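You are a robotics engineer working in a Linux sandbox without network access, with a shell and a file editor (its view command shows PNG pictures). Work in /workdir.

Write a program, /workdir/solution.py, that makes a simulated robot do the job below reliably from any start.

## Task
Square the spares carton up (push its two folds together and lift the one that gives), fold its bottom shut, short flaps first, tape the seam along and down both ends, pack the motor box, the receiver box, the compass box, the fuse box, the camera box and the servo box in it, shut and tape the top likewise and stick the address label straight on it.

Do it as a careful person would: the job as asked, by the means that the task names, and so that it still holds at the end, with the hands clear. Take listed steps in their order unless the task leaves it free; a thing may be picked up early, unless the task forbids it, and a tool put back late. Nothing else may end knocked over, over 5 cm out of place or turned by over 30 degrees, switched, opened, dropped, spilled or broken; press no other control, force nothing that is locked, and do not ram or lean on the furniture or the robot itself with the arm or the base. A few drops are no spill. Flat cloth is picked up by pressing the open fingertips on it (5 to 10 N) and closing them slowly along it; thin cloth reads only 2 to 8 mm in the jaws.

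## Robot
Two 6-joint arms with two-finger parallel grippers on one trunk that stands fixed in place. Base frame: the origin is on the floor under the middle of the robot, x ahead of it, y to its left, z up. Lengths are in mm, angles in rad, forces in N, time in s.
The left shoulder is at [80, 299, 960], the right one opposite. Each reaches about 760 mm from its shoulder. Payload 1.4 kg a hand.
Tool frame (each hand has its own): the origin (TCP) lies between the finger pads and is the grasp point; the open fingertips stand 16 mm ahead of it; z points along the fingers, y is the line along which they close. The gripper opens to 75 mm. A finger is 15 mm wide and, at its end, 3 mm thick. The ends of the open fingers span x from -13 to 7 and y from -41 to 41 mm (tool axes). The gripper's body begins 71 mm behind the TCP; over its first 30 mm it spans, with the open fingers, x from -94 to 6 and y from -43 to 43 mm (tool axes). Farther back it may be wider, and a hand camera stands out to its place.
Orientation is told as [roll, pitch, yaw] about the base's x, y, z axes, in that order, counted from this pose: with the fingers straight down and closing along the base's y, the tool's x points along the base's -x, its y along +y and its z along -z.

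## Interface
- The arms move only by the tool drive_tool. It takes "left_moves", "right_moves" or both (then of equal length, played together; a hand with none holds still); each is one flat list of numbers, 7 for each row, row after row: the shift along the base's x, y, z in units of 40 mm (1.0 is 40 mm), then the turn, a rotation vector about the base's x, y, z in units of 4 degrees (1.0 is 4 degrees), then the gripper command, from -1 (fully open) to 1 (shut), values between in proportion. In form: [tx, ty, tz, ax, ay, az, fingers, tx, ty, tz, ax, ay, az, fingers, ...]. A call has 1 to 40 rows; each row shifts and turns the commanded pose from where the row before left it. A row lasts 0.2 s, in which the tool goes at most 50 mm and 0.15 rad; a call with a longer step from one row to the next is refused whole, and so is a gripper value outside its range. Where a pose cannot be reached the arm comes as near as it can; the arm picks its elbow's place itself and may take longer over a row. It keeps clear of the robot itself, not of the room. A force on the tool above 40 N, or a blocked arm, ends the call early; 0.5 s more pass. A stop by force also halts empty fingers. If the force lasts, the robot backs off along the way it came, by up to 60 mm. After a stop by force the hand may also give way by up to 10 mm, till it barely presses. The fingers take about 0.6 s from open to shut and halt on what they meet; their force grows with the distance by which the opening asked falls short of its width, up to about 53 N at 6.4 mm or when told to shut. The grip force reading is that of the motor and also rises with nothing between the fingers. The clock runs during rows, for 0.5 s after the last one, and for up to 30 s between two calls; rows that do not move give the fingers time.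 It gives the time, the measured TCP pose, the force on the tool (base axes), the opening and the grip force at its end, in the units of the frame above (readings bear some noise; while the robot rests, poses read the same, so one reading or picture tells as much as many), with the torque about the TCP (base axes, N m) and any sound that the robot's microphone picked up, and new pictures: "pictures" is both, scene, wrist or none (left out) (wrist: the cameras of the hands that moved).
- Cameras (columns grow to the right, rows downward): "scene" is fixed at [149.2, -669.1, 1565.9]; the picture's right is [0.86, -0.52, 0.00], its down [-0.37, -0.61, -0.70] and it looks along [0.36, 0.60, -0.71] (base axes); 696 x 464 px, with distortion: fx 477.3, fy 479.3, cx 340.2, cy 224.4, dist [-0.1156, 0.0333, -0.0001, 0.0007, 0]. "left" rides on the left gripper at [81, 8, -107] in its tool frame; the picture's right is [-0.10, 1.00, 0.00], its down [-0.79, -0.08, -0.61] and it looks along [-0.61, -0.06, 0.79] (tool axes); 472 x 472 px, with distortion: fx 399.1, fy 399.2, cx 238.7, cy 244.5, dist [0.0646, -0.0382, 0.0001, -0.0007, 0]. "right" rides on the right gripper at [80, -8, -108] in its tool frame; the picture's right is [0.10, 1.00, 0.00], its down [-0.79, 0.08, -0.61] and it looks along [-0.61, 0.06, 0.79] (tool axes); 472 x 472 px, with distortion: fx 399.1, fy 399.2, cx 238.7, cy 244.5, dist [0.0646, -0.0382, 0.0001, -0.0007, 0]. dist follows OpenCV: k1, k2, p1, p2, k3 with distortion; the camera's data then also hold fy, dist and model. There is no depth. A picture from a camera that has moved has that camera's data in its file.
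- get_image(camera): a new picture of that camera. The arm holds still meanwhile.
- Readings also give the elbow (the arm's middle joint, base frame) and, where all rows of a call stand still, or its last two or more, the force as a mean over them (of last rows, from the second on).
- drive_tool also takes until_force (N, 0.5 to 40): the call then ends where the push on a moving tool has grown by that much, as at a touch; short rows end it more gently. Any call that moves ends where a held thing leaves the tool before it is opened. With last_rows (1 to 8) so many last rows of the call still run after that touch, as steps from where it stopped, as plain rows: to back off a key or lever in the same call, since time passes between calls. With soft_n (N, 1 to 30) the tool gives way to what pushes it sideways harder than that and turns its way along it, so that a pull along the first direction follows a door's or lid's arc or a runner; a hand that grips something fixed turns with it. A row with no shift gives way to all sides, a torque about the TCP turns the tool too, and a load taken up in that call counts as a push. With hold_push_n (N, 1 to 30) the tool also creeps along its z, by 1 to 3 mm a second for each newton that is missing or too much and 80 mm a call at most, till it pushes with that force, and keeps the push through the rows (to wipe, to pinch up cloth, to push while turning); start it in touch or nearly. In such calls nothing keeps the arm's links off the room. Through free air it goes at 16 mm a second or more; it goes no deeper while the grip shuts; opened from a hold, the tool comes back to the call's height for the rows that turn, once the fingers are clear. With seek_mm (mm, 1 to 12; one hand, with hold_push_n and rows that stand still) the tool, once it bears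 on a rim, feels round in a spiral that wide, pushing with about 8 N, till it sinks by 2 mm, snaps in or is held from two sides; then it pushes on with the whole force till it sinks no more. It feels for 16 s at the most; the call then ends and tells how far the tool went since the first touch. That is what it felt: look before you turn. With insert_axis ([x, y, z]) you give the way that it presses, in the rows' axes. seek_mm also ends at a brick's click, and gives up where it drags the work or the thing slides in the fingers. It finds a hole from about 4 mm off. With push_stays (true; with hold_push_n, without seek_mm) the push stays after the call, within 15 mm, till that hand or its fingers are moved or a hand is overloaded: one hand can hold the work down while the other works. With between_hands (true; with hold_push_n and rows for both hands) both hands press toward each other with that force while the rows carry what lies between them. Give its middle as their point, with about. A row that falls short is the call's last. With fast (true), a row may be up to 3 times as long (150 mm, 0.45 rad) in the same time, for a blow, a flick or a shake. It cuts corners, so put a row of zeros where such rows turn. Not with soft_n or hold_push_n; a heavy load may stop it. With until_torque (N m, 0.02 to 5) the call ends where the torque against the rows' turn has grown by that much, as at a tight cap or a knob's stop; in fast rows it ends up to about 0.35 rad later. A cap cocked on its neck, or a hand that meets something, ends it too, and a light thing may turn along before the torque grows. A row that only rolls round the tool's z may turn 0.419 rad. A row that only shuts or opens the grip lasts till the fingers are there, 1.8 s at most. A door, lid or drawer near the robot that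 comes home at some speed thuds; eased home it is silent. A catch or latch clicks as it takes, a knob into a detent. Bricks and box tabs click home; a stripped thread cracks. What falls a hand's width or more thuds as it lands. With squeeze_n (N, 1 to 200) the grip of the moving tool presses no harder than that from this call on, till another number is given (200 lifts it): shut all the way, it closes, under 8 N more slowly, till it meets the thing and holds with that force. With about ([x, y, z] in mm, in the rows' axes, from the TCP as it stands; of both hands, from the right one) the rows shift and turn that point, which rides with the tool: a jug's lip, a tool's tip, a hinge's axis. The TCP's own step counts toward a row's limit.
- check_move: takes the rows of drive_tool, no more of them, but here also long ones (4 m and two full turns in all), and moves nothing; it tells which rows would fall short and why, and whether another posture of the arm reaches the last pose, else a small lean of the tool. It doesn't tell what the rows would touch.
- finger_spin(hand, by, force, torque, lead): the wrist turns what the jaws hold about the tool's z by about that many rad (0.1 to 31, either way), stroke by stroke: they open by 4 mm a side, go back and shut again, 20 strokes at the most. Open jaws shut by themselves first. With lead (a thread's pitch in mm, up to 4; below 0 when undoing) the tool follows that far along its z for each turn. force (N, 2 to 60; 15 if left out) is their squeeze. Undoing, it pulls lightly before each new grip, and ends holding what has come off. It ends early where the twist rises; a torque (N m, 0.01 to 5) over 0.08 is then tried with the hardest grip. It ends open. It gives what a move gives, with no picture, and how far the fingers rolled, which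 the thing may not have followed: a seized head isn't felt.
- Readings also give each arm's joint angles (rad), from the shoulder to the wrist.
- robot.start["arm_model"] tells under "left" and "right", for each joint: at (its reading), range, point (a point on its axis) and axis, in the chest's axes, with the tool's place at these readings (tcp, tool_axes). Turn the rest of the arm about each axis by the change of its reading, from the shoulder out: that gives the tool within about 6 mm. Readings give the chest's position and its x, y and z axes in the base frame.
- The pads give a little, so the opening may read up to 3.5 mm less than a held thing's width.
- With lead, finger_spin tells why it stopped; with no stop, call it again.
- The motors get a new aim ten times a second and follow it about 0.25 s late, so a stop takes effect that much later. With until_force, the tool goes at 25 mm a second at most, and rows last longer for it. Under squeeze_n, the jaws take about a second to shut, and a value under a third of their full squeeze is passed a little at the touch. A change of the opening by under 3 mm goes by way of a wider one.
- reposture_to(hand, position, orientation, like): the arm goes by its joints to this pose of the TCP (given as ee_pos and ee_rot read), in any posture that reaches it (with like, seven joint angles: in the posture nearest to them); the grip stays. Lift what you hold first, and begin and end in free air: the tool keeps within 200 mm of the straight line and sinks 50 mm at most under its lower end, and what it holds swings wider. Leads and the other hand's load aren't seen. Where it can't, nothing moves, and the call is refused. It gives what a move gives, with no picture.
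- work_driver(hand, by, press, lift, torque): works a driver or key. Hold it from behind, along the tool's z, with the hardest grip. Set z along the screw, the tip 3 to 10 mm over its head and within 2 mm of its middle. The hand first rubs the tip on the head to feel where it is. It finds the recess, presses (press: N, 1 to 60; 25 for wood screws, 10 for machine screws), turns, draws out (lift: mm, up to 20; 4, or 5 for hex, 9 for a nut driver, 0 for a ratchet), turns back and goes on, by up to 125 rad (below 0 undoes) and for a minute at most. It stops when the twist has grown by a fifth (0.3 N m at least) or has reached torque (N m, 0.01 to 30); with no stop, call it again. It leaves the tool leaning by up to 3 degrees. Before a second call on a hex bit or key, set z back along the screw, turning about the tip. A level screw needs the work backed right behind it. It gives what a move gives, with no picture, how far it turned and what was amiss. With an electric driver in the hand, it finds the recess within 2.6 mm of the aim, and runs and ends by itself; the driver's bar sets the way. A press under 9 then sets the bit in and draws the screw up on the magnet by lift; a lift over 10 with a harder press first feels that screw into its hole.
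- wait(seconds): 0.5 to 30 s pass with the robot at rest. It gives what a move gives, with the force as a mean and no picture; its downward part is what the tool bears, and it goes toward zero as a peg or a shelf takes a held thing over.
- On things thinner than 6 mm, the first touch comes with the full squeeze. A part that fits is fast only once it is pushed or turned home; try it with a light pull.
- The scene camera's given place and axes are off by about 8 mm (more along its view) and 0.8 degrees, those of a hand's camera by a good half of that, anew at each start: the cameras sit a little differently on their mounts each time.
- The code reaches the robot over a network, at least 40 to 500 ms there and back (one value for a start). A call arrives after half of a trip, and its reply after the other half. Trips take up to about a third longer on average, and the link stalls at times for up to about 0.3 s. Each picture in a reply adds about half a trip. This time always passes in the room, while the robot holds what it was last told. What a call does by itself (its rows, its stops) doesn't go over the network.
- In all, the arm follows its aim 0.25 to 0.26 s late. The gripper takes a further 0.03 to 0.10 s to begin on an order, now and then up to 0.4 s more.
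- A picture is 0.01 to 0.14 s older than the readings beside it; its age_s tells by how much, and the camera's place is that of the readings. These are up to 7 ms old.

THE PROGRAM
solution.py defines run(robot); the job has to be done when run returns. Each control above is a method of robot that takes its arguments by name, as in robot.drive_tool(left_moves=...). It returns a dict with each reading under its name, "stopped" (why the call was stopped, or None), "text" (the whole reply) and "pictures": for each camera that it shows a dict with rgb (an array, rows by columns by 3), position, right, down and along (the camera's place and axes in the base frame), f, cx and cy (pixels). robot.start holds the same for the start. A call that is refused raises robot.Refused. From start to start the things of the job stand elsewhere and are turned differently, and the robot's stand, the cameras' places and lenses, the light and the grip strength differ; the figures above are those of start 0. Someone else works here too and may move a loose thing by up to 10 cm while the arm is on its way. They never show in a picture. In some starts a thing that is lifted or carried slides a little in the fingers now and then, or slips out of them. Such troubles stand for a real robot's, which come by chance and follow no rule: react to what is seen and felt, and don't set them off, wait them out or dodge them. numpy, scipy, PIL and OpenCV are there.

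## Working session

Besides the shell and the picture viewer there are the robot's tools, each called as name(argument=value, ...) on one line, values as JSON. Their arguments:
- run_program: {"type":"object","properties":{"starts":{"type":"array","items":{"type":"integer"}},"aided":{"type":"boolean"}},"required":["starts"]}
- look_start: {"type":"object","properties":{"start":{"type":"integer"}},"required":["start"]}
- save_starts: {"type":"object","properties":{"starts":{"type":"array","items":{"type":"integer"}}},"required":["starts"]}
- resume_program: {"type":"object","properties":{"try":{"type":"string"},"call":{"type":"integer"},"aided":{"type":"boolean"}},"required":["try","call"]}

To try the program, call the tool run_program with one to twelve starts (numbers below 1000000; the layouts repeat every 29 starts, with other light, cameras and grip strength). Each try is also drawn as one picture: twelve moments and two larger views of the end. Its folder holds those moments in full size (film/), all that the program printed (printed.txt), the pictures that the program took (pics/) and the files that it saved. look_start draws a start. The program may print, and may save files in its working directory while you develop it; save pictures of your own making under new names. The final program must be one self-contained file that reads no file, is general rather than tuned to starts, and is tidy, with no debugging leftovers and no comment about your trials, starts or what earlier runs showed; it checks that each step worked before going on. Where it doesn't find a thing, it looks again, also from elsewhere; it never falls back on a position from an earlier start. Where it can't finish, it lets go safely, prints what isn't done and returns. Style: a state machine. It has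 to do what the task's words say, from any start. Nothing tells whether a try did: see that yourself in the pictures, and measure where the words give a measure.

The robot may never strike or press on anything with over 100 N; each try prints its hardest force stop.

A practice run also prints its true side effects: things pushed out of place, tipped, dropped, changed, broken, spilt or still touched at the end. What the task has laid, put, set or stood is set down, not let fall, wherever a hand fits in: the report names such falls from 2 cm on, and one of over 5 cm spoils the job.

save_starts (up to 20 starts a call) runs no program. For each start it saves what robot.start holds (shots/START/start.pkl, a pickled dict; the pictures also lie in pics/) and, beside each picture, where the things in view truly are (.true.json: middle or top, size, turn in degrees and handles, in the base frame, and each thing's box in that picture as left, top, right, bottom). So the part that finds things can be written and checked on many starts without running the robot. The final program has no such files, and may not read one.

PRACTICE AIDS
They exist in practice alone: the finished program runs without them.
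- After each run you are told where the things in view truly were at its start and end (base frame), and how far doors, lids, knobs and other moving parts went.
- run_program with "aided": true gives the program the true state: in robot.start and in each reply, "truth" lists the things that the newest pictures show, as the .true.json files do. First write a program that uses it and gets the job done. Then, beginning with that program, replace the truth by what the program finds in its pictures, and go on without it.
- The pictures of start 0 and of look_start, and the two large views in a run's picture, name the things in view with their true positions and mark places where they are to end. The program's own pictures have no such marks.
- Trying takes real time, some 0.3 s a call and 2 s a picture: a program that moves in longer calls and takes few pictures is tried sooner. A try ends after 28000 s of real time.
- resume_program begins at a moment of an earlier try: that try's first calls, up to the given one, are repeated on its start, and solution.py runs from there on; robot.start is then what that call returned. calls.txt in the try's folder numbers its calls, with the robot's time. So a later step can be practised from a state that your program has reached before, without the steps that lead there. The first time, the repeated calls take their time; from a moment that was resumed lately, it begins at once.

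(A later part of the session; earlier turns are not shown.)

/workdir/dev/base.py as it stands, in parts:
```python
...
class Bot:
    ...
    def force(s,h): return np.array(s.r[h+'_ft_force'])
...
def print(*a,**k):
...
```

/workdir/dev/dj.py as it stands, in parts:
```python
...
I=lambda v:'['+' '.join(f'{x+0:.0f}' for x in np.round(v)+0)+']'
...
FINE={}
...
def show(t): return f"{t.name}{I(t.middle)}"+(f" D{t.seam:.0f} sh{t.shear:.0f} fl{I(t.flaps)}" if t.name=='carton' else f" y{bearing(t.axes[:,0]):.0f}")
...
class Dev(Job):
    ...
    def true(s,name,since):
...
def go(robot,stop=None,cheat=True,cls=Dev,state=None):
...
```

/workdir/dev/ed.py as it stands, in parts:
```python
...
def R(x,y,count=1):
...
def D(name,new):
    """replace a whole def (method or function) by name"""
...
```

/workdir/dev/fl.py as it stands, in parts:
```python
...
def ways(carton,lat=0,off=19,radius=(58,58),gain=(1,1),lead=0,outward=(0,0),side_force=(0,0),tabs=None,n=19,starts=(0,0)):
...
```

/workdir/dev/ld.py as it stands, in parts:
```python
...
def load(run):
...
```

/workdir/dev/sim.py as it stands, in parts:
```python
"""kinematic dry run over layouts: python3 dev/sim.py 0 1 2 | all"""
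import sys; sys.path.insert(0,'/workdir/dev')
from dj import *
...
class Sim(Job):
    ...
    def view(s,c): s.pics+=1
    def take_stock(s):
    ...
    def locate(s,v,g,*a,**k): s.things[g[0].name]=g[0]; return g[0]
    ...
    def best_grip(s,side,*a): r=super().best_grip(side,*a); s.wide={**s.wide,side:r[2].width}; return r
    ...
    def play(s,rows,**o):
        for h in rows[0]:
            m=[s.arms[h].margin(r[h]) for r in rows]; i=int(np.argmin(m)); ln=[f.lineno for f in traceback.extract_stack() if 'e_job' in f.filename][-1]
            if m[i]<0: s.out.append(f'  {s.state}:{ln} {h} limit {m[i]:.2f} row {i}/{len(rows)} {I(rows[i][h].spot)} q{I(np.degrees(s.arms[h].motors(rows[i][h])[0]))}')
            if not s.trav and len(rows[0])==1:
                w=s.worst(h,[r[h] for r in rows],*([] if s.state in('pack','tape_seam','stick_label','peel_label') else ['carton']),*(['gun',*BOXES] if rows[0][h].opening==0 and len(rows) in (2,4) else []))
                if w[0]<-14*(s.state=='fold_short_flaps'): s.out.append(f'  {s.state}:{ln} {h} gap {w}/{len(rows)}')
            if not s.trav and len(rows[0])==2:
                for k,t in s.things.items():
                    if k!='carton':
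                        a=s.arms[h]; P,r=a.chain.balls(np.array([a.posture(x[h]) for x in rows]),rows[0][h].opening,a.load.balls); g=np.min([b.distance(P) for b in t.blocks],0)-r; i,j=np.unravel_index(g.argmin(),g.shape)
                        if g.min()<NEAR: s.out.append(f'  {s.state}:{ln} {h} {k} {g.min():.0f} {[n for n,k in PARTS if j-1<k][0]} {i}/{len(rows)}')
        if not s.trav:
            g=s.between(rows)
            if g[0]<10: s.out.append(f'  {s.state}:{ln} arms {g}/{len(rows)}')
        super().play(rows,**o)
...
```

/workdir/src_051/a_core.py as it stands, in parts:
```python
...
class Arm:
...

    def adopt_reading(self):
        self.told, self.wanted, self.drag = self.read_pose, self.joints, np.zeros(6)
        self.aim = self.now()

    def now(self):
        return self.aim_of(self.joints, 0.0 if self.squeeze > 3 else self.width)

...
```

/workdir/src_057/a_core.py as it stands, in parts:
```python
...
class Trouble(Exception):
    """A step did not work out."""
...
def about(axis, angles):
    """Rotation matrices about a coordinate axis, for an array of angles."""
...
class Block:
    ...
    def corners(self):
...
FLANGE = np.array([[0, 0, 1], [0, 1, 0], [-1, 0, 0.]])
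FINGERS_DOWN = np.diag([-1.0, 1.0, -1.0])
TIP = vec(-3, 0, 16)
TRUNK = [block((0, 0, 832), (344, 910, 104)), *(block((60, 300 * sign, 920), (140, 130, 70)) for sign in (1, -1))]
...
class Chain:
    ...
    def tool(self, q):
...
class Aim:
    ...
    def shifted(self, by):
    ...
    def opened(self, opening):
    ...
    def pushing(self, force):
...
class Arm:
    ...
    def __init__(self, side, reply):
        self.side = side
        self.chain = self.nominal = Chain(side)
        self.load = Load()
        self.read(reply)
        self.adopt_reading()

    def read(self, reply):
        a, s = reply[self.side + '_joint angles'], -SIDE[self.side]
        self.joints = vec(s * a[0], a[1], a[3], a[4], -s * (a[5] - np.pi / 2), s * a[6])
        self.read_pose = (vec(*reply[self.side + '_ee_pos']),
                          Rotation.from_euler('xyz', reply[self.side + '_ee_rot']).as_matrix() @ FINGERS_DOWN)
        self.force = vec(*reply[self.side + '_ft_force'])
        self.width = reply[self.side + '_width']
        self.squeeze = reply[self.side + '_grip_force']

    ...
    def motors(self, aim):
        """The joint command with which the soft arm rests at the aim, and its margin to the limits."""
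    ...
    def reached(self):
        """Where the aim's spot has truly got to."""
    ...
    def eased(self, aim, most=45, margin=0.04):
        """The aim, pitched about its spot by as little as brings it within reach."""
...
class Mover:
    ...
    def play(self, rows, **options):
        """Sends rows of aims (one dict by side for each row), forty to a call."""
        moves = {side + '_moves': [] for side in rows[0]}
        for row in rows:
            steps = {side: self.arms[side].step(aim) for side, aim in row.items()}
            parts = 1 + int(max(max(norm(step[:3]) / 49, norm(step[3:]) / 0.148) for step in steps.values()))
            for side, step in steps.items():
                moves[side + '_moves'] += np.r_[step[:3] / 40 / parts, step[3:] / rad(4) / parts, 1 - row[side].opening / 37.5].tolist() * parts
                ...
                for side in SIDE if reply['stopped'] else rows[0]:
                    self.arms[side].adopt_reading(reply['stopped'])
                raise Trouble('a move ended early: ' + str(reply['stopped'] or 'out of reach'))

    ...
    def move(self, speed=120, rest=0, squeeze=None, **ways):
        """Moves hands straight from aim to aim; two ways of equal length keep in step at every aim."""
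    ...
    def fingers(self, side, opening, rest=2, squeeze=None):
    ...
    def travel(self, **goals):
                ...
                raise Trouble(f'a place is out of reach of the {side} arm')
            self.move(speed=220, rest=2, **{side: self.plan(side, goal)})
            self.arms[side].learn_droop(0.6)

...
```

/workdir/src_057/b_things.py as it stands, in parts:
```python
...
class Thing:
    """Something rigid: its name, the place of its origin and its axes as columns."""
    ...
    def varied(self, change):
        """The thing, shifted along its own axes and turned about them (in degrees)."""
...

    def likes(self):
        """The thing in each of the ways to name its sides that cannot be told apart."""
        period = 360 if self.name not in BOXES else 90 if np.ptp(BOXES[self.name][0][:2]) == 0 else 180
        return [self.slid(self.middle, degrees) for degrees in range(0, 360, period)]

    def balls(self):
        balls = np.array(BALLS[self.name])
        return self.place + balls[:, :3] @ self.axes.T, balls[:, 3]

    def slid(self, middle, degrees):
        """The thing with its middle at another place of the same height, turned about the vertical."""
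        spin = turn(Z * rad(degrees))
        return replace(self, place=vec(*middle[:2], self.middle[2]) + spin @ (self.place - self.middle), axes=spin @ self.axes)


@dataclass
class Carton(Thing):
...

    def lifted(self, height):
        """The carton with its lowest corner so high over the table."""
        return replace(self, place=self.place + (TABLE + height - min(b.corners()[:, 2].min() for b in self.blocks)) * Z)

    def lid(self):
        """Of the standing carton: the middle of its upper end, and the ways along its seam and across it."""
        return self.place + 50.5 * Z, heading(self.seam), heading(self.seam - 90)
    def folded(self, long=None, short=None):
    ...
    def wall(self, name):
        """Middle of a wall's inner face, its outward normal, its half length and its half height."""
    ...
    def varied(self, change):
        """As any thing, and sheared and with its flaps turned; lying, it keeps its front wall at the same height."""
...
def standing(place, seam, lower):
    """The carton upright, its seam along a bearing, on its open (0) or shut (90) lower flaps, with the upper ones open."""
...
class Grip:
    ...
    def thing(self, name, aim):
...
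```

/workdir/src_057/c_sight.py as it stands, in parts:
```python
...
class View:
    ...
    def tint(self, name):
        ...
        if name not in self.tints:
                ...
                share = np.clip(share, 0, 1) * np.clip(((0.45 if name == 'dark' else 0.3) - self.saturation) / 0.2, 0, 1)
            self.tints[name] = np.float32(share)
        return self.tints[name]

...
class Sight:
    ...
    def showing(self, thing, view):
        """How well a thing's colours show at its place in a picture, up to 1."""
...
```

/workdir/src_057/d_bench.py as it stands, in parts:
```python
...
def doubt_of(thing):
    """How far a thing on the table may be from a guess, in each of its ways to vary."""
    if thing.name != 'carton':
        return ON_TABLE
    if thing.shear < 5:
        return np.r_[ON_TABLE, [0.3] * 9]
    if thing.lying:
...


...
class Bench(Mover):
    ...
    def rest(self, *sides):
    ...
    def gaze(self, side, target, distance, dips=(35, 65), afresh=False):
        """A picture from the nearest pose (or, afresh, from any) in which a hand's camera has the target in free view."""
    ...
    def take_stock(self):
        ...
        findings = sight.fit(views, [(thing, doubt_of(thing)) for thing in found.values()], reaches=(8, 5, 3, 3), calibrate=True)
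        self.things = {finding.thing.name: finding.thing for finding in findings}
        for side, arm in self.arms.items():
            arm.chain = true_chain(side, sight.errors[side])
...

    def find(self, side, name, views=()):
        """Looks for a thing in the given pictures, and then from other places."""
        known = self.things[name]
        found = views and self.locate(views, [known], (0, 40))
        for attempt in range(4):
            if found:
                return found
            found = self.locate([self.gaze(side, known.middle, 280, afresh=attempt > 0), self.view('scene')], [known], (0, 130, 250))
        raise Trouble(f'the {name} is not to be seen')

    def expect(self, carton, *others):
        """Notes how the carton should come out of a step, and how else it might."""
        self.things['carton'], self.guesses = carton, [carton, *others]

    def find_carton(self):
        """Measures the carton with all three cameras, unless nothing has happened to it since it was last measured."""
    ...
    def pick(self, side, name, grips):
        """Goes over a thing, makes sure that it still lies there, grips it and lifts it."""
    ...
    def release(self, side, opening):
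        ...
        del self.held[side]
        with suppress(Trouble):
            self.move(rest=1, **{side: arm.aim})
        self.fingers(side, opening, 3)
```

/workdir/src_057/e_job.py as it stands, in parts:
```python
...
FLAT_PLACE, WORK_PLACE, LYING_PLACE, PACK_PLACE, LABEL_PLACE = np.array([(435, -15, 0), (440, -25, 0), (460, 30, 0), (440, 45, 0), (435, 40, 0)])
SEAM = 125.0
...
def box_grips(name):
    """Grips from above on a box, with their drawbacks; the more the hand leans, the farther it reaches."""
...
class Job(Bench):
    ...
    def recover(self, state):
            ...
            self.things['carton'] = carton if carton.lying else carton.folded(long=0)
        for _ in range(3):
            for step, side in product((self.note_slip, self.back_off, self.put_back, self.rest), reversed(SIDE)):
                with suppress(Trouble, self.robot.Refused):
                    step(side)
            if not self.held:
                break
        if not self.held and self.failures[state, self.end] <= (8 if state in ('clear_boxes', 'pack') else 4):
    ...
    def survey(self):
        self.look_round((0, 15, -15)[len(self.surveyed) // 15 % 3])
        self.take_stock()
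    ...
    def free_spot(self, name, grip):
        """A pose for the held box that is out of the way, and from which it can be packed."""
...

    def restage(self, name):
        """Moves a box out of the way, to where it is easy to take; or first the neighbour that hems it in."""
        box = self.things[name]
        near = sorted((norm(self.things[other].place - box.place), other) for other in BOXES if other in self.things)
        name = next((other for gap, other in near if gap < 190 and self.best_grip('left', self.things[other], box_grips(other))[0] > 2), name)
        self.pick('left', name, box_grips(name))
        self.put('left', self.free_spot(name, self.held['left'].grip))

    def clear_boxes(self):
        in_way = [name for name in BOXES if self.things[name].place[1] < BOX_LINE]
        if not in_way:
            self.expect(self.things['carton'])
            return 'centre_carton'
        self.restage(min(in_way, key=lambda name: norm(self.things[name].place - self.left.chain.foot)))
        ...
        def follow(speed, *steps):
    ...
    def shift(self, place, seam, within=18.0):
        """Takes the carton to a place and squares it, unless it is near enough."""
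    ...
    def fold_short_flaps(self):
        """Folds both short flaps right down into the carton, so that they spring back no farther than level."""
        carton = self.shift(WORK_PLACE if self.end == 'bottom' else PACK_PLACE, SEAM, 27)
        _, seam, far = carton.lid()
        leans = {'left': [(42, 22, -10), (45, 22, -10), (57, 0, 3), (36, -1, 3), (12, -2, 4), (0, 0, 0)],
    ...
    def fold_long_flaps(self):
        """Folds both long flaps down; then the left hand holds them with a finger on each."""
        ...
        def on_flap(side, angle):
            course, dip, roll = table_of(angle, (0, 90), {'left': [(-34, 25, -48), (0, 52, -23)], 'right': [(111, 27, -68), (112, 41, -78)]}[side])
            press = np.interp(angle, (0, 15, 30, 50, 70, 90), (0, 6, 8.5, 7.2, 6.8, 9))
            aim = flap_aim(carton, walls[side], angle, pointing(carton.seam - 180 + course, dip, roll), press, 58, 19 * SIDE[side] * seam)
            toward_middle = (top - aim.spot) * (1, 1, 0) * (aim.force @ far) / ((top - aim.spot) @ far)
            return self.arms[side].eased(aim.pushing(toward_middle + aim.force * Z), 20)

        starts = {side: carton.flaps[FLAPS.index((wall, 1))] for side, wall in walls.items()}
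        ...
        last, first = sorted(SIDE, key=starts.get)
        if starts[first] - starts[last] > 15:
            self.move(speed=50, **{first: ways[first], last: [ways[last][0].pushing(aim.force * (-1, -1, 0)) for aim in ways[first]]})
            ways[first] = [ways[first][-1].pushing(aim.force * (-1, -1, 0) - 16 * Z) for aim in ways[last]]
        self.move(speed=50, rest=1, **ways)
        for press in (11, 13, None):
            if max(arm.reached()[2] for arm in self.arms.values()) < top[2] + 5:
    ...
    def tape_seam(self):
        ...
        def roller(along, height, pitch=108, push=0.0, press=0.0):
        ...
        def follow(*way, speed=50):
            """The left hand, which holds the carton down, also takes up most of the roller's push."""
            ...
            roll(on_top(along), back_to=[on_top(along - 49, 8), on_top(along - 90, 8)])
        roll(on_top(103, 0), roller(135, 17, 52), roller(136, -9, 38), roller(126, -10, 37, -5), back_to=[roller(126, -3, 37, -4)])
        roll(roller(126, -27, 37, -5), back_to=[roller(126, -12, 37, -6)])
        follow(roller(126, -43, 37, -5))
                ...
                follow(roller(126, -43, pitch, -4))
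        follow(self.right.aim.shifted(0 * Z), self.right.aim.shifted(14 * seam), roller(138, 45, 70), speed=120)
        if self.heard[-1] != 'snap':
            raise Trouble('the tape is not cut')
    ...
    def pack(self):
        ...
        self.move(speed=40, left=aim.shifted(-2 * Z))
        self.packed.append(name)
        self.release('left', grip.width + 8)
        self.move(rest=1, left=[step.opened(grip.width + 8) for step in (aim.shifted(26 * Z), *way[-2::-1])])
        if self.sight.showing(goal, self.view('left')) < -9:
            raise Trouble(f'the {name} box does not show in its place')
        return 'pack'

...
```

```bash
cd /workdir && cat > /tmp/e1.py <<'E'
import sys; sys.path.insert(0,'/workdir/dev')
from ed import *
R("""        self.read_pose = (vec(*reply[self.side + '_ee_pos']),
                          Rotation.from_euler('xyz', reply[self.side + '_ee_rot']).as_matrix() @ FINGERS_DOWN)
""","")
R("FINGERS_DOWN = np.diag([-1.0, 1.0, -1.0])\n","")
D('adopt_reading','''
    def adopt_reading(self):
        """Goes on from where the arm is: after a stop the robot takes the measured pose as its command."""
        self.aim, self.wanted, self.drag = self.now(), self.joints, np.zeros(6)
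        self.told = self.nominal.tool(self.motors(self.aim)[0])
''')
R("adopt_reading(reply['stopped'])","adopt_reading()")
R("""            self.move(speed=220, rest=2,""","""            if self.arms[side].aim.opening > goal.opening + 20:
                self.fingers(side, goal.opening, 1)
            self.move(speed=220, rest=2,""")
R("""np.float32(share)
        return self.tints[name]""","""np.uint8(255 * share)
        return self.tints[name] / np.float32(255)""")
R("(0, 15, -15)[len(self.surveyed) // 15 % 3])","(0, 15, -15)[self.failures['survey', self.end] % 3])")
R("""        self.things = {finding.thing.name: finding.thing for finding in findings}
""","""        self.things, self.surveyed = {finding.thing.name: finding.thing for finding in findings}, []
""")
# tipped boxes
D('likes','''
    def likes(self):
        """The thing in each of the ways to name its sides that cannot be told apart."""
        if self.name not in BOXES:
            return [self]
        period = 90 if np.ptp(BOXES[self.name][0][:2]) == 0 else 180
        ends = [self] if self.axes[2, 2] > 0.5 else [self, self.slid(self.middle, 180)]
        return [end.varied(vec(0, 0, 0, 0, 0, degrees)) for end in ends for degrees in range(0, 360, period)]

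    def lies(self):
        """The thing on the table, on each of the faces on which it may have come to rest."""
        if self.name not in BOXES:
            return [self]
        return [replace(self, axes=axes).slid(self.middle, 0).lifted(0) for axes in (np.eye(3), about(0, rad(90)), about(1, rad(90)))]
''')
D('lifted','')
R('''    def balls(self):
        balls = np''','''    def lifted(self, height):
        """The thing with its lowest corner so high over the table."""
        return replace(self, place=self.place + (TABLE + height - min(b.corners()[:, 2].min() for b in self.blocks)) * Z)

    def balls(self):
        balls = np''')
R("""    if thing.name != 'carton':
        return ON_TABLE
""","""    if thing.name != 'carton':
        vertical = abs(thing.axes[2]) > 0.7
        return np.r_[30 * ~vertical, 20.0 * vertical]
""")
D('find','''
    def find(self, side, name, views=()):
        """Looks for a thing in the given pictures, and then from other places."""
        known = self.things[name]
        found = views and self.locate(views, [known], (0, 40))
        views = []
        for distance, dips in [(280, (35, 65)), (240, (35, 65)), (330, (60, 85)), (380, (35, 65))]:
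            if not found:
                views = [self.gaze(side, known.middle, distance, dips, afresh=bool(views)), *views[:1]]
                found = self.locate([*views, self.view('scene')], known.lies(), (180, 300) if name in BOXES else (0, 130, 250))
        if not found:
            raise Trouble(f'the {name} is not to be seen')
        return found
''')
D('restage','''
    def restage(self, name):
        """Moves a box out of the way, to where it is easy to take; or first the neighbour that hems it in."""
        def free(box):
            return self.best_grip('left', self.things[box], box_grips(box))[0] > 2

        if not free(name):
            place = self.find('left', name).middle
            near = sorted((norm(self.things[other].middle - place), other) for other in BOXES if other in self.things)
            name = next((other for gap, other in near if gap < 190 and free(other)), name)
        self.pick('left', name, box_grips(name))
        self.put('left', self.free_spot(name, self.held['left'].grip))
''')
R("""        self.packed.append(name)
        self.release('left', grip.width + 8)
""","""        self.things[name] = goal
        self.release('left', grip.width + 8)
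""")
R("""        if self.sight.showing(goal, self.view('left')) < -9:
            raise Trouble(f'the {name} box does not show in its place')
""","""        if self.sight.showing(goal, self.view('left')) < 0.1 and self.sight.showing(goal, self.gaze('left', goal.middle, 330, (75, 88))) < 0:
            raise Trouble(f'the {name} box does not show in its place')
        self.packed.append(self.things.pop(name).name)
""")
R("""        for _ in range(3):
            for step, side in product(""","""        with suppress(Trouble, self.robot.Refused):
            self.move(**{side: arm.now().opened(arm.aim.opening) for side, arm in self.arms.items()})
        for _ in range(3):
            for step, side in product(""")
# long flaps
R("[(-34, 25, -48), (0, 52, -23)]","[(-50, 26, -50), (0, 52, -23)]")
R("(0, 6, 8.5, 7.2, 6.8, 9))","(0, 7.3, 10.4, 8.8, 8.3, 9.5))")
R("""press, 58, 19 * SIDE[side] * seam)
            toward_middle = (top - aim.spot) * (1, 1, 0) * (aim.force @ far) / ((top - aim.spot) @ far)
            return self.arms[side].eased(aim.pushing(toward_middle + aim.force * Z), 20)
""","""press, 62, 18 * SIDE[side] * seam)
            against_twist = 0.35 * max(aim.force @ far, 0) * seam
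            return self.arms[side].eased(aim.pushing(aim.force + against_twist), 20)
""")
R("""        if starts[first] - starts[last] > 15:
            self.move(speed=50, **{first: ways[first], last: [ways[last][0].pushing(aim.force * (-1, -1, 0)) for aim in ways[first]]})
            ways[first] = [ways[first][-1].pushing(aim.force * (-1, -1, 0) - 16 * Z) for aim in ways[last]]
""","""        if starts[last] < min(15, starts[first] - 25):
            ways[first].append(ways[first][-1].pushing(-14 * Z))
            self.move(speed=50, **{first: ways[first], last: [ways[last][0].pushing(aim.force * (-0.5, -0.5, 0)) for aim in ways[first]]})
            ways[first] = [ways[first][-1].pushing(aim.force * (-0.6, -0.6, 0) - 14 * Z) for aim in ways[last]]
""")
R("for press in (11, 13, None)","for press in (11.5, 13.5, None)")
R("""        follow(self.right.aim.shifted(0 * Z), self.right.aim.shifted(14 * seam), roller(138, 45, 70), speed=120)
""","""        with suppress(Trouble):
            follow(self.right.aim.shifted(0 * Z), self.right.aim.shifted(14 * seam), roller(138, 45, 70), speed=120)
""")
R("""roller(135, 17, 52), roller(136, -9, 38), roller(126, -10, 37, -5), back_to=[roller(126, -3, 37, -4)])
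""","""roller(137, 17, 52), roller(138, -9, 38), roller(126, -10, 37, -5), back_to=[roller(126, -3, 37, -4)])
        if self.right.reached()[2] > top[2] - 1:
            follow(roller(146, 0, 38), roller(146, -10, 38), roller(126, -10, 37, -5))
""")
R("""        carton = self.shift(WORK_PLACE if self.end == 'bottom' else PACK_PLACE, SEAM, 27)
""","""        askew = abs(self.find_carton().shear - 90) > 9
        carton = self.shift(WORK_PLACE if self.end == 'bottom' else PACK_PLACE, SEAM, 70 if askew else 27)
""")
E
python3 /tmp/e1.py; cat > /tmp/g7.py <<'E'
import sys; sys.path.insert(0,'/workdir/dev')
from sim import *
for D_,sh,p in ((139,109,(452,-22)),(146,112,(470,0)),(108,72,(425,-40)),(114,80,(430,-30))):
    j=Sim(0); j.take_stock(); j.things={'carton':replace(standing(p,D_,0),shear=sh)}; j.state='fold_short_flaps'
    try: j.fold_short_flaps(); j.state='long'; j.fold_long_flaps()
    except Trouble as e: j.out.append(str(e))
    print(D_,j.out)
for n in BOXES:
  for k in (1,2):
    j=Sim(0); j.take_stock(); j.front=280; j.random=np.random.default_rng(k+len(n)); b=Thing(n,vec(*j.random.uniform((350,260),(520,400)),TABLE),np.eye(3)).lies()[k]; b=b.slid(b.middle,j.random.uniform(0,360))
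    j.things={'carton':standing(PACK_PLACE,123,90).folded(short=-59),n:b}; j.state='x'
    try: j.restage(n)
    except Trouble as e: j.out.append(str(e))
    print(n,k,show(b),show(j.things.get(n,b)),j.out)
E
python3 /tmp/g7.py
```

```text
139 ["  fold_short_flaps:411 arms (6, 'wrist', 'fbase', 8)/11"]
146 ['  fold_short_flaps:408 right limit -0.05 row 15/21 [510 -27 923] q[20 57 39 88 46 -120]', "  fold_short_flaps:411 left gap (-15, 'wrist', 8)/11", "  fold_short_flaps:411 arms (-3, 'wrist', 'body', 8)/11", "  fold_short_flaps:413 arms (7, 'wrist', 'body', 0)/8", '  fold_short_flaps:411 right limit -0.00 row 0/11 [523 -36 876] q[22 60 39 81 32 -118]', '  fold_short_flaps:413 right limit -0.04 row 6/7 [520 -33 880] q[21 58 41 81 36 -120]', '  fold_short_flaps:414 right limit -0.04 row 4/9 [510 -27 920] q[20 55 40 86 47 -121]']
108 []
114 []
motor 1 motor[441 308 763] y133 motor[486 529 759] y-55 []
motor 2 motor[456 386 763] y-81 motor[327 522 759] y65 []
receiver 1 receiver[498 300 759] y-143 receiver[496 528 752] y-76 []
receiver 2 receiver[513 289 769] y-62 receiver[499 526 752] y-51 []
compass 1 compass[406 398 765] y115 compass[322 520 754] y155 []
compass 2 compass[498 300 765] y-143 compass[330 528 754] y7 []
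fuse 1 fuse[487 373 758] y-174 fuse[508 524 753] y-17 []
fuse 2 fuse[441 308 768] y133 fuse[530 520 753] y13 []
camera 1 camera[456 386 762] y-81 camera[331 529 758] y65 []
camera 2 camera[406 398 768] y115 camera[475 530 758] y115 []
servo 1 servo[441 308 764] y133 servo[486 529 754] y-55 []
servo 2 servo[456 386 770] y-81 servo[518 529 754] y-40 []
```

```bash
cd /workdir && cat > solution.py <<'E'
import sys; sys.path.insert(0,'/workdir/dev')
from dj import *
Dev.limit=1
FINE.update(stand_carton=2,pics=('scene',))
def run(robot): go(robot,cheat=False,stop=lambda s,state:state=='fetch_gun')
E
```

```text
(no output)
```

resume_program(try="057_start69", call=107, aided=true)

```text
start 69: the program ran to its end; ended at 403 s after 95 calls; force stops 0; side effects: spares carton back bottom is still touched; spares carton front bottom is still touched; picture: runs/058_start69/film.png
truly, at the start (base frame, mm): spares carton middle [488.0, 155.0, 742.0], turned -90.0 degrees; motor box middle [469.0, 342.0, 759.0], turned 169.0 degrees; spares carton inside top [443.0, 155.0, 823.0], turned -90.0 degrees; receiver box middle [561.0, 350.0, 752.0], turned 129.0 degrees; compass box middle [661.0, 206.0, 754.0], turned 66.0 degrees; fuse box middle [648.0, 340.0, 753.0], turned 51.0 degrees; camera box middle [560.0, 538.0, 758.0], turned 141.0 degrees; servo box middle [481.0, 447.0, 754.0], turned -62.0 degrees; address label middle [573.0, -380.0, 815.0], turned -90.0 degrees; spares carton back bottom flap middle [397.0, -5.0, 751.0], turned to 0.0 degrees (shut 90.0, open 0.0); spares carton right bottom flap middle [401.0, -35.0, 745.0], turned to -0.0 degrees (shut 90.0, open 0.0); spares carton back wall middle [488.0, -5.0, 751.0],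 turned to 178.0 degrees (shut 90.0, open 0.0); spares carton right wall middle [488.0, -35.0, 745.0], turned to 2.0 degrees (shut 90.0, open 0.0); spares carton left bottom flap middle [400.0, 185.0, 748.0], turned to 0.0 degrees (shut 90.0, open 0.0); spares carton front bottom flap middle [397.0, 155.0, 742.0], turned to 0.0 degrees (shut 90.0, open 0.0); spares carton left wall middle [488.0, 185.0, 748.0], turned to 2.0 degrees (shut 90.0, open 0.0)
truly, at the end (base frame, mm): spares carton middle [378.0, -79.0, 871.0], turned -39.0 degrees; motor box middle [469.0, 342.0, 759.0], turned 169.0 degrees; spares carton inside top [429.0, -15.0, 916.0], turned -39.0 degrees; receiver box middle [561.0, 350.0, 752.0], turned 129.0 degrees; compass box middle [444.0, 535.0, 754.0], turned 88.0 degrees; fuse box middle [648.0, 340.0, 753.0], turned 51.0 degrees; camera box middle [560.0, 538.0, 758.0], turned 141.0 degrees; servo box middle [481.0, 447.0, 754.0], turned -62.0 degrees; address label middle [573.0, -380.0, 815.0], turned -90.0 degrees; spares carton back bottom flap middle [461.0, 12.0, 922.0], turned to 90.4 degrees (shut 90.0, open 0.0); spares carton front bottom flap middle [403.0, -47.0, 922.0], turned to 90.4 degrees (shut 90.0, open 0.0); spares carton left bottom flap middle [376.0, 26.0, 914.0], turned to 95.7 degrees (shut 90.0, open 0.0); spares carton right bottom flap middle [488.0, -61.0, 914.0], turned to 95.6 degrees (shut 90.0, open 0.0); spares carton back wall middle [486.0, 44.0, 871.0], turned to 92.4 degrees (shut 90.0, open 0.0); spares carton left wall middle [345.0, 53.0, 871.0], turned to 87.6 degrees (shut 90.0, open 0.0); spares carton right wall middle [519.0, -88.0, 871.0], turned to 87.6 degrees (shut 90.0, open 0.0)
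truly, parts that move: spares carton back bottom flap turns from 90 (shut) to 0 (open) degrees: 0 at the start, -1.5 to 90.4 on the way, 90.4 at the end; spares carton right bottom flap turns from 90 (shut) to 0 (open) degrees: -0 at the start, -0 to 172 on the way, 95.6 at the end; spares carton back wall turns from 90 (shut) to 0 (open) degrees: 178 at the start, 45 to 178 on the way, 92.4 at the end; spares carton right wall turns from 90 (shut) to 0 (open) degrees: 2 at the start, 2 to 135 on the way, 87.6 at the end; spares carton left bottom flap turns from 90 (shut) to 0 (open) degrees: 0 at the start, 0 to 172 on the way, 95.7 at the end; spares carton front bottom flap turns from 90 (shut) to 0 (open) degrees: 0 at the start, -1.5 to 90.5 on the way, 90.4 at the end; spares carton left wall turns from 90 (shut) to 0 (open) degrees: 2 at the start, 2 to 135 on the way, 87.6 at the end; spares carton left top flap turns from 90 (shut) to 0 (open) degrees: 0 at the start, 0 to 0 on the way, 0 at the end
```

```bash
cd /workdir; cat > dev/tb.py <<'E'
"""finger places in the true carton's frame: tb.py RUN from to"""
import sys; sys.path.insert(0,'/workdir/dev')
from ld import *
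d,R,_=load(sys.argv[1]); st=pickle.load(open(sorted(glob.glob(d+'/state*.pkl'))[0],'rb')); last=None
for n in range(int(sys.argv[2]),int(sys.argv[3])):
    r=R[n]
    if 'left_width' in r: A={h:Arm(h,r) for h in SIDE}
    if 'scene' in r['pictures'] and r.get('truth'):
        o=types.SimpleNamespace(truth={t['name']:dict(t,n=n) for t in r['truth']},shift_=st['shift_']); c=Dev.true(o,'carton',0)
        if c is None: continue
        P={h:Aim(*st['arms'][h].chain.tool(a.joints)) for h,a in A.items()}
        c0=replace(c,flaps=np.zeros(8)); low=min(b.corners()[:,2].min() for b in c0.blocks)-TABLE
        tips=[P['left'].spot+s*32*P['left'].axes[:,1] for s in (1,-1)]
        print(n,f'sh{c.shear:.0f} roll{np.degrees(np.arctan2(abs(c.axes[2,1]),abs(c.axes[2,2]))):.0f} slope{np.degrees(np.arcsin(c.axes[2,0])):.0f} low{low:.0f}','L',*[I((p-c.wall('left')[0])@c.axes) for p in tips],'R',I((P['right'].spot-c.wall('right')[0])@c.axes),'F',*[I(a.force@c.axes) for a in A.values()])
E
python3 dev/tb.py 058 0 45; dev/lq 058 44 96 130 | grep -v "^ #.*th=" | tail -n 22
```

```text
--- 058_start69Traceback (most recent call last):
  File "/workdir/dev/tb.py", line 6, in <module>
    r=R[n]
      ~^^^
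KeyError: 1
```

```bash
cd /workdir && ls runs/058_start69 | tr '\n' ' ' | cut -c1-600; head -c 1500 runs/058_start69/log.txt; cat runs/058_start69/printed.txt
```

```text
calls.txt film film.png log.pkl log.txt p112_scene.png p114_scene.png p116_scene.png p118_scene.png p120_scene.png p122_scene.png p124_scene.png p126_scene.png p128_scene.png p130_scene.png p132_scene.png p134_scene.png p136_scene.png p138_scene.png p140_scene.png p142_scene.png p144_scene.png p146_scene.png p148_scene.png p150_scene.png p152_scene.png p154_scene.png p157_left.png p159_right.png p160_scene.png p176_left.png p178_right.png p179_scene.png p189_left.png p191_right.png p192_scene.png pics printed.txt solution.py state155.npy state155.pkl state161.npy state161.pkl state174.npy stat
resumed /workdir/runs/057_start69/state107.npy 0.4
== stand_carton #107 t=241
  #111 L[439 205 822] e[-2 0 -1] F[0 0 0] w65 th=87 
  #113 L[441 206 823] e[0 0 0] F[0 0 0] w65 th=87 
  #115 L[443 189 825] e[2 -1 2] F[-1 -1 2] w65 R[444 -50 826] e[2 0 3] F[-1 -1 0] w0 th=87 
  #117 L[442 182 825] e[1 -2 2] F[1 4 0] w65 R[443 -44 826] e[1 1 4] F[-1 -4 0] w0 th=90 
  #119 L[441 181 825] e[0 -3 3] F[0 6 1] w65 R[443 -42 827] e[1 3 4] F[-1 -9 2] w0 th=90 
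  #121 L[441 181 839] e[0 -4 1] F[1 7 -2] w65 R[443 -42 841] e[1 3 3] F[2 -7 -1] w0 th=90 
  #123 L[441 181 839] e[0 -4 1] F[-1 7 -1] w65 R[443 -42 841] e[1 3 3] F[1 -8 -1] w0 th=90 
  #125 L[433 171 856] e[-1 -4 1] F[-1 6 -2] w65 R[449 -52 855] e[0 1 0] F[0 -6 -2] w0 th=90 
  #127 L[426 160 875] e[-1 -5 3] F[0 7 -1] w65 R[455 -61 872] e[0 1 0] F[1 -6 -2] w0 th=90 
  #129 L[422 149 892] e[3 -5 6] F[-1 6 -1] w65 R[462 -70 885] e[0 0 -1] F[2 -7 -2] w0 th=91 
  #131 L[416 140 901] e[4 -4 6] F[-2 7 0] w65 R[468 -77 897] e[-1 1 1] F[-1 -6 0] w0 th=91 
  #133 L[409 128 912] e[4 -5 7] F[-2 7 -1] w65 R[474 -85 904] e[-1 0 -2] F[1 -6 -1] w0 th=91 
  #135 L[403 118 913] e[4 -4 7] F[-3 6 -1] w65 R[480 -91 904] e[-2 1 -2] F[0 -6 0] w0 th=91 
  #137 L[398 106 917] e[6 -3 10] F[-3 8 -1] w65 R[487 -97 905] e[-1 1 -2] F[2 -5 0] w0 th=91 
  #139 L[393 95 912] e[7 -3 7] F[-3 6 0] w65 R[493 -103 902] e[-1 1 -3] F[3 -7 0] w0 th=91 
  #141 L[386 84 901] e[6 -2 4] F[-4 7 -1] w65 R[498 -109 894] e[-1 1 -3] F[2 -5 0] w0 th=91 
  #143 L[381 74 893] e[7 0 
```

```bash
cd /workdir && python3 dev/tb.py 058 111 155; dev/lq 058 155 210 130 | tail -n 22
```

```text
112 sh87 roll0 slope-0 low0 L [-28 14 27] [-28 -16 -30] R [26 6 1] F [0 0 0] [0 1 0]
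114 sh87 roll0 slope-0 low0 L [-28 16 28] [-28 -14 -29] R [26 6 1] F [0 0 0] [0 1 1]
116 sh87 roll0 slope-0 low0 L [-11 18 29] [-11 -12 -27] R [10 7 5] F [1 -1 2] [1 -1 0]
118 sh90 roll0 slope0 low1 L [-3 17 30] [-4 -13 -27] R [5 6 4] F [-4 1 0] [4 -1 0]
120 sh90 roll0 slope-0 low0 L [-2 16 30] [-3 -14 -27] R [3 5 6] F [-6 0 1] [9 -1 2]
122 sh90 roll1 slope-0 low13 L [-2 16 30] [-3 -14 -26] R [3 5 6] F [-7 1 -2] [7 2 -1]
124 sh90 roll1 slope-0 low13 L [-2 16 30] [-3 -14 -26] R [3 5 6] F [-7 -1 -1] [8 1 -1]
126 sh90 roll9 slope-1 low9 L [-3 17 29] [-3 -13 -27] R [4 5 7] F [-6 0 -2] [6 -1 -2]
128 sh90 roll17 slope-2 low9 L [-2 16 31] [-2 -14 -26] R [4 5 9] F [-7 1 -1] [6 1 -1]
130 sh91 roll26 slope-2 low9 L [-3 16 31] [-2 -13 -26] R [3 4 10] F [-7 1 -1] [7 1 -2]
132 sh91 roll35 slope-2 low10 L [-2 17 31] [-2 -13 -25] R [4 3 10] F [-7 0 0] [6 -2 -1]
134 sh91 roll43 slope-3 low11 L [-3 17 31] [-2 -13 -25] R [4 2 10] F [-7 1 -1] [6 0 -1]
136 sh89 roll52 slope-3 low7 L [-2 -17 -31] [-2 13 25] R [4 -1 -11] F [-7 0 1] [6 1 1]
138 sh89 roll60 slope-4 low7 L [-2 -16 -32] [-2 14 25] R [4 1 -12] F [-8 -2 0] [6 1 0]
140 sh89 roll69 slope-3 low8 L [-2 -16 -32] [-2 14 25] R [4 2 -12] F [-7 0 0] [8 1 1]
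142 sh89 roll78 slope-3 low6 L [-2 -16 -32] [-2 14 25] R [4 3 -12] F [-8 -1 1] [6 1 0]
144 sh90 roll86 slope-5 low1 L [-2 -17 -33] [-2 13 24] R [4 13 -12] F [-6 -1 -1] [4 0 2]
146 sh92 roll90 slope-1 low1 L [-1 -16 -33] [-3 13 24] R [4 -2 -2] F [-8 1 0] [4 1 1]
148 sh92 roll90 slope-1 low1 L [-1 -16 -33] [-3 13 24] R [4 -1 -2] F [-7 0 1] [5 1 1]
150 sh92 roll90 slope-1 low1 L [-1 -16 -33] [-4 13 24] R [7 -1 -2] F [-2 -1 -1] [2 0 1]
152 sh92 roll90 slope0 low1 L [-7 -16 -32] [-8 14 24] R [13 0 -4] F [1 -1 0] [-3 0 1]
154 sh92 roll90 slope0 low1 L [-24 -14 -34] [-26 16 23] R [31 2 -3] F [2 -1 -1] [-3 1 1]
 #167 R[527 -140 980] e[0 1 -2] F[0 1 0] 
 #168 L[403 24 878] e[-2 2 -3] F[1 -1 2] R[480 -75 885] e[4 -2 5] F[1 2 3] 
 #169 L[376 60 856] e[-2 1 2] F[1 -2 0] 
 #170 L[391 33 865] e[-14 11 -15] F[1 -2 0] 
 #171 R[504 -109 859] e[1 0 5] F[-1 3 1] 
 #172 R[484 -84 874] e[7 -11 -7] F[-4 0 -1] 
 #173 L[387 42 976] e[-1 -1 0] F[1 0 0] R[492 -95 979] e[-1 0 3] F[1 1 1] 
== fold_long_flaps #174 t=339
 see176 carton[440 -26 871] D125 sh93 d[1 -1 0]-0 true sh93 sup0.98/215
 #183 L[360 86 870] e[0 0 -1] F[-1 0 0] w64 R[519 -136 871] e[1 0 0] F[0 0 0] 
 #184 L[375 65 879] e[3 -3 7] F[-6 7 0] w64 R[501 -117 866] e[-4 2 -5] F[2 -6 -1] 
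 #185 L[370 59 892] e[4 -5 9] F[-4 6 0] w64 R[510 -113 876] e[-3 0 -6] F[5 -5 -1] 
 #186 L[361 54 880] e[2 -4 8] F[-5 5 0] w64 R[515 -108 866] e[-4 -1 -6] F[2 -4 0] 
 #187 L[347 73 877] e[3 -2 4] F[1 -1 0] w64 R[532 -124 867] e[-2 -2 -6] F[0 -1 0] 
 see189 carton[440 -26 871] D135 sh92 d[1 0 0]+0 true sh92 sup0.97/268
 #197 L[499 56 980] e[0 1 -1] F[-2 0 0] R[381 -108 978] e[0 0 -3] F[0 0 0] 
 #198 R[381 -107 981] e[0 0 0] F[1 0 0] 
 #199 L[435 3 921] e[-8 5 -3] F[-2 4 14] R[425 -52 920] e[-12 -2 -4] F[-2 0 9] 
 #200 L[439 7 922] e[-5 8 -2] F[-2 2 8] w43 
 #201 L[421 -8 918] e[-3 8 -5] F[0 1 19] w43 
 #202 R[403 -86 971] e[1 0 7] F[1 1 -2] 
== end #202 t=403
```

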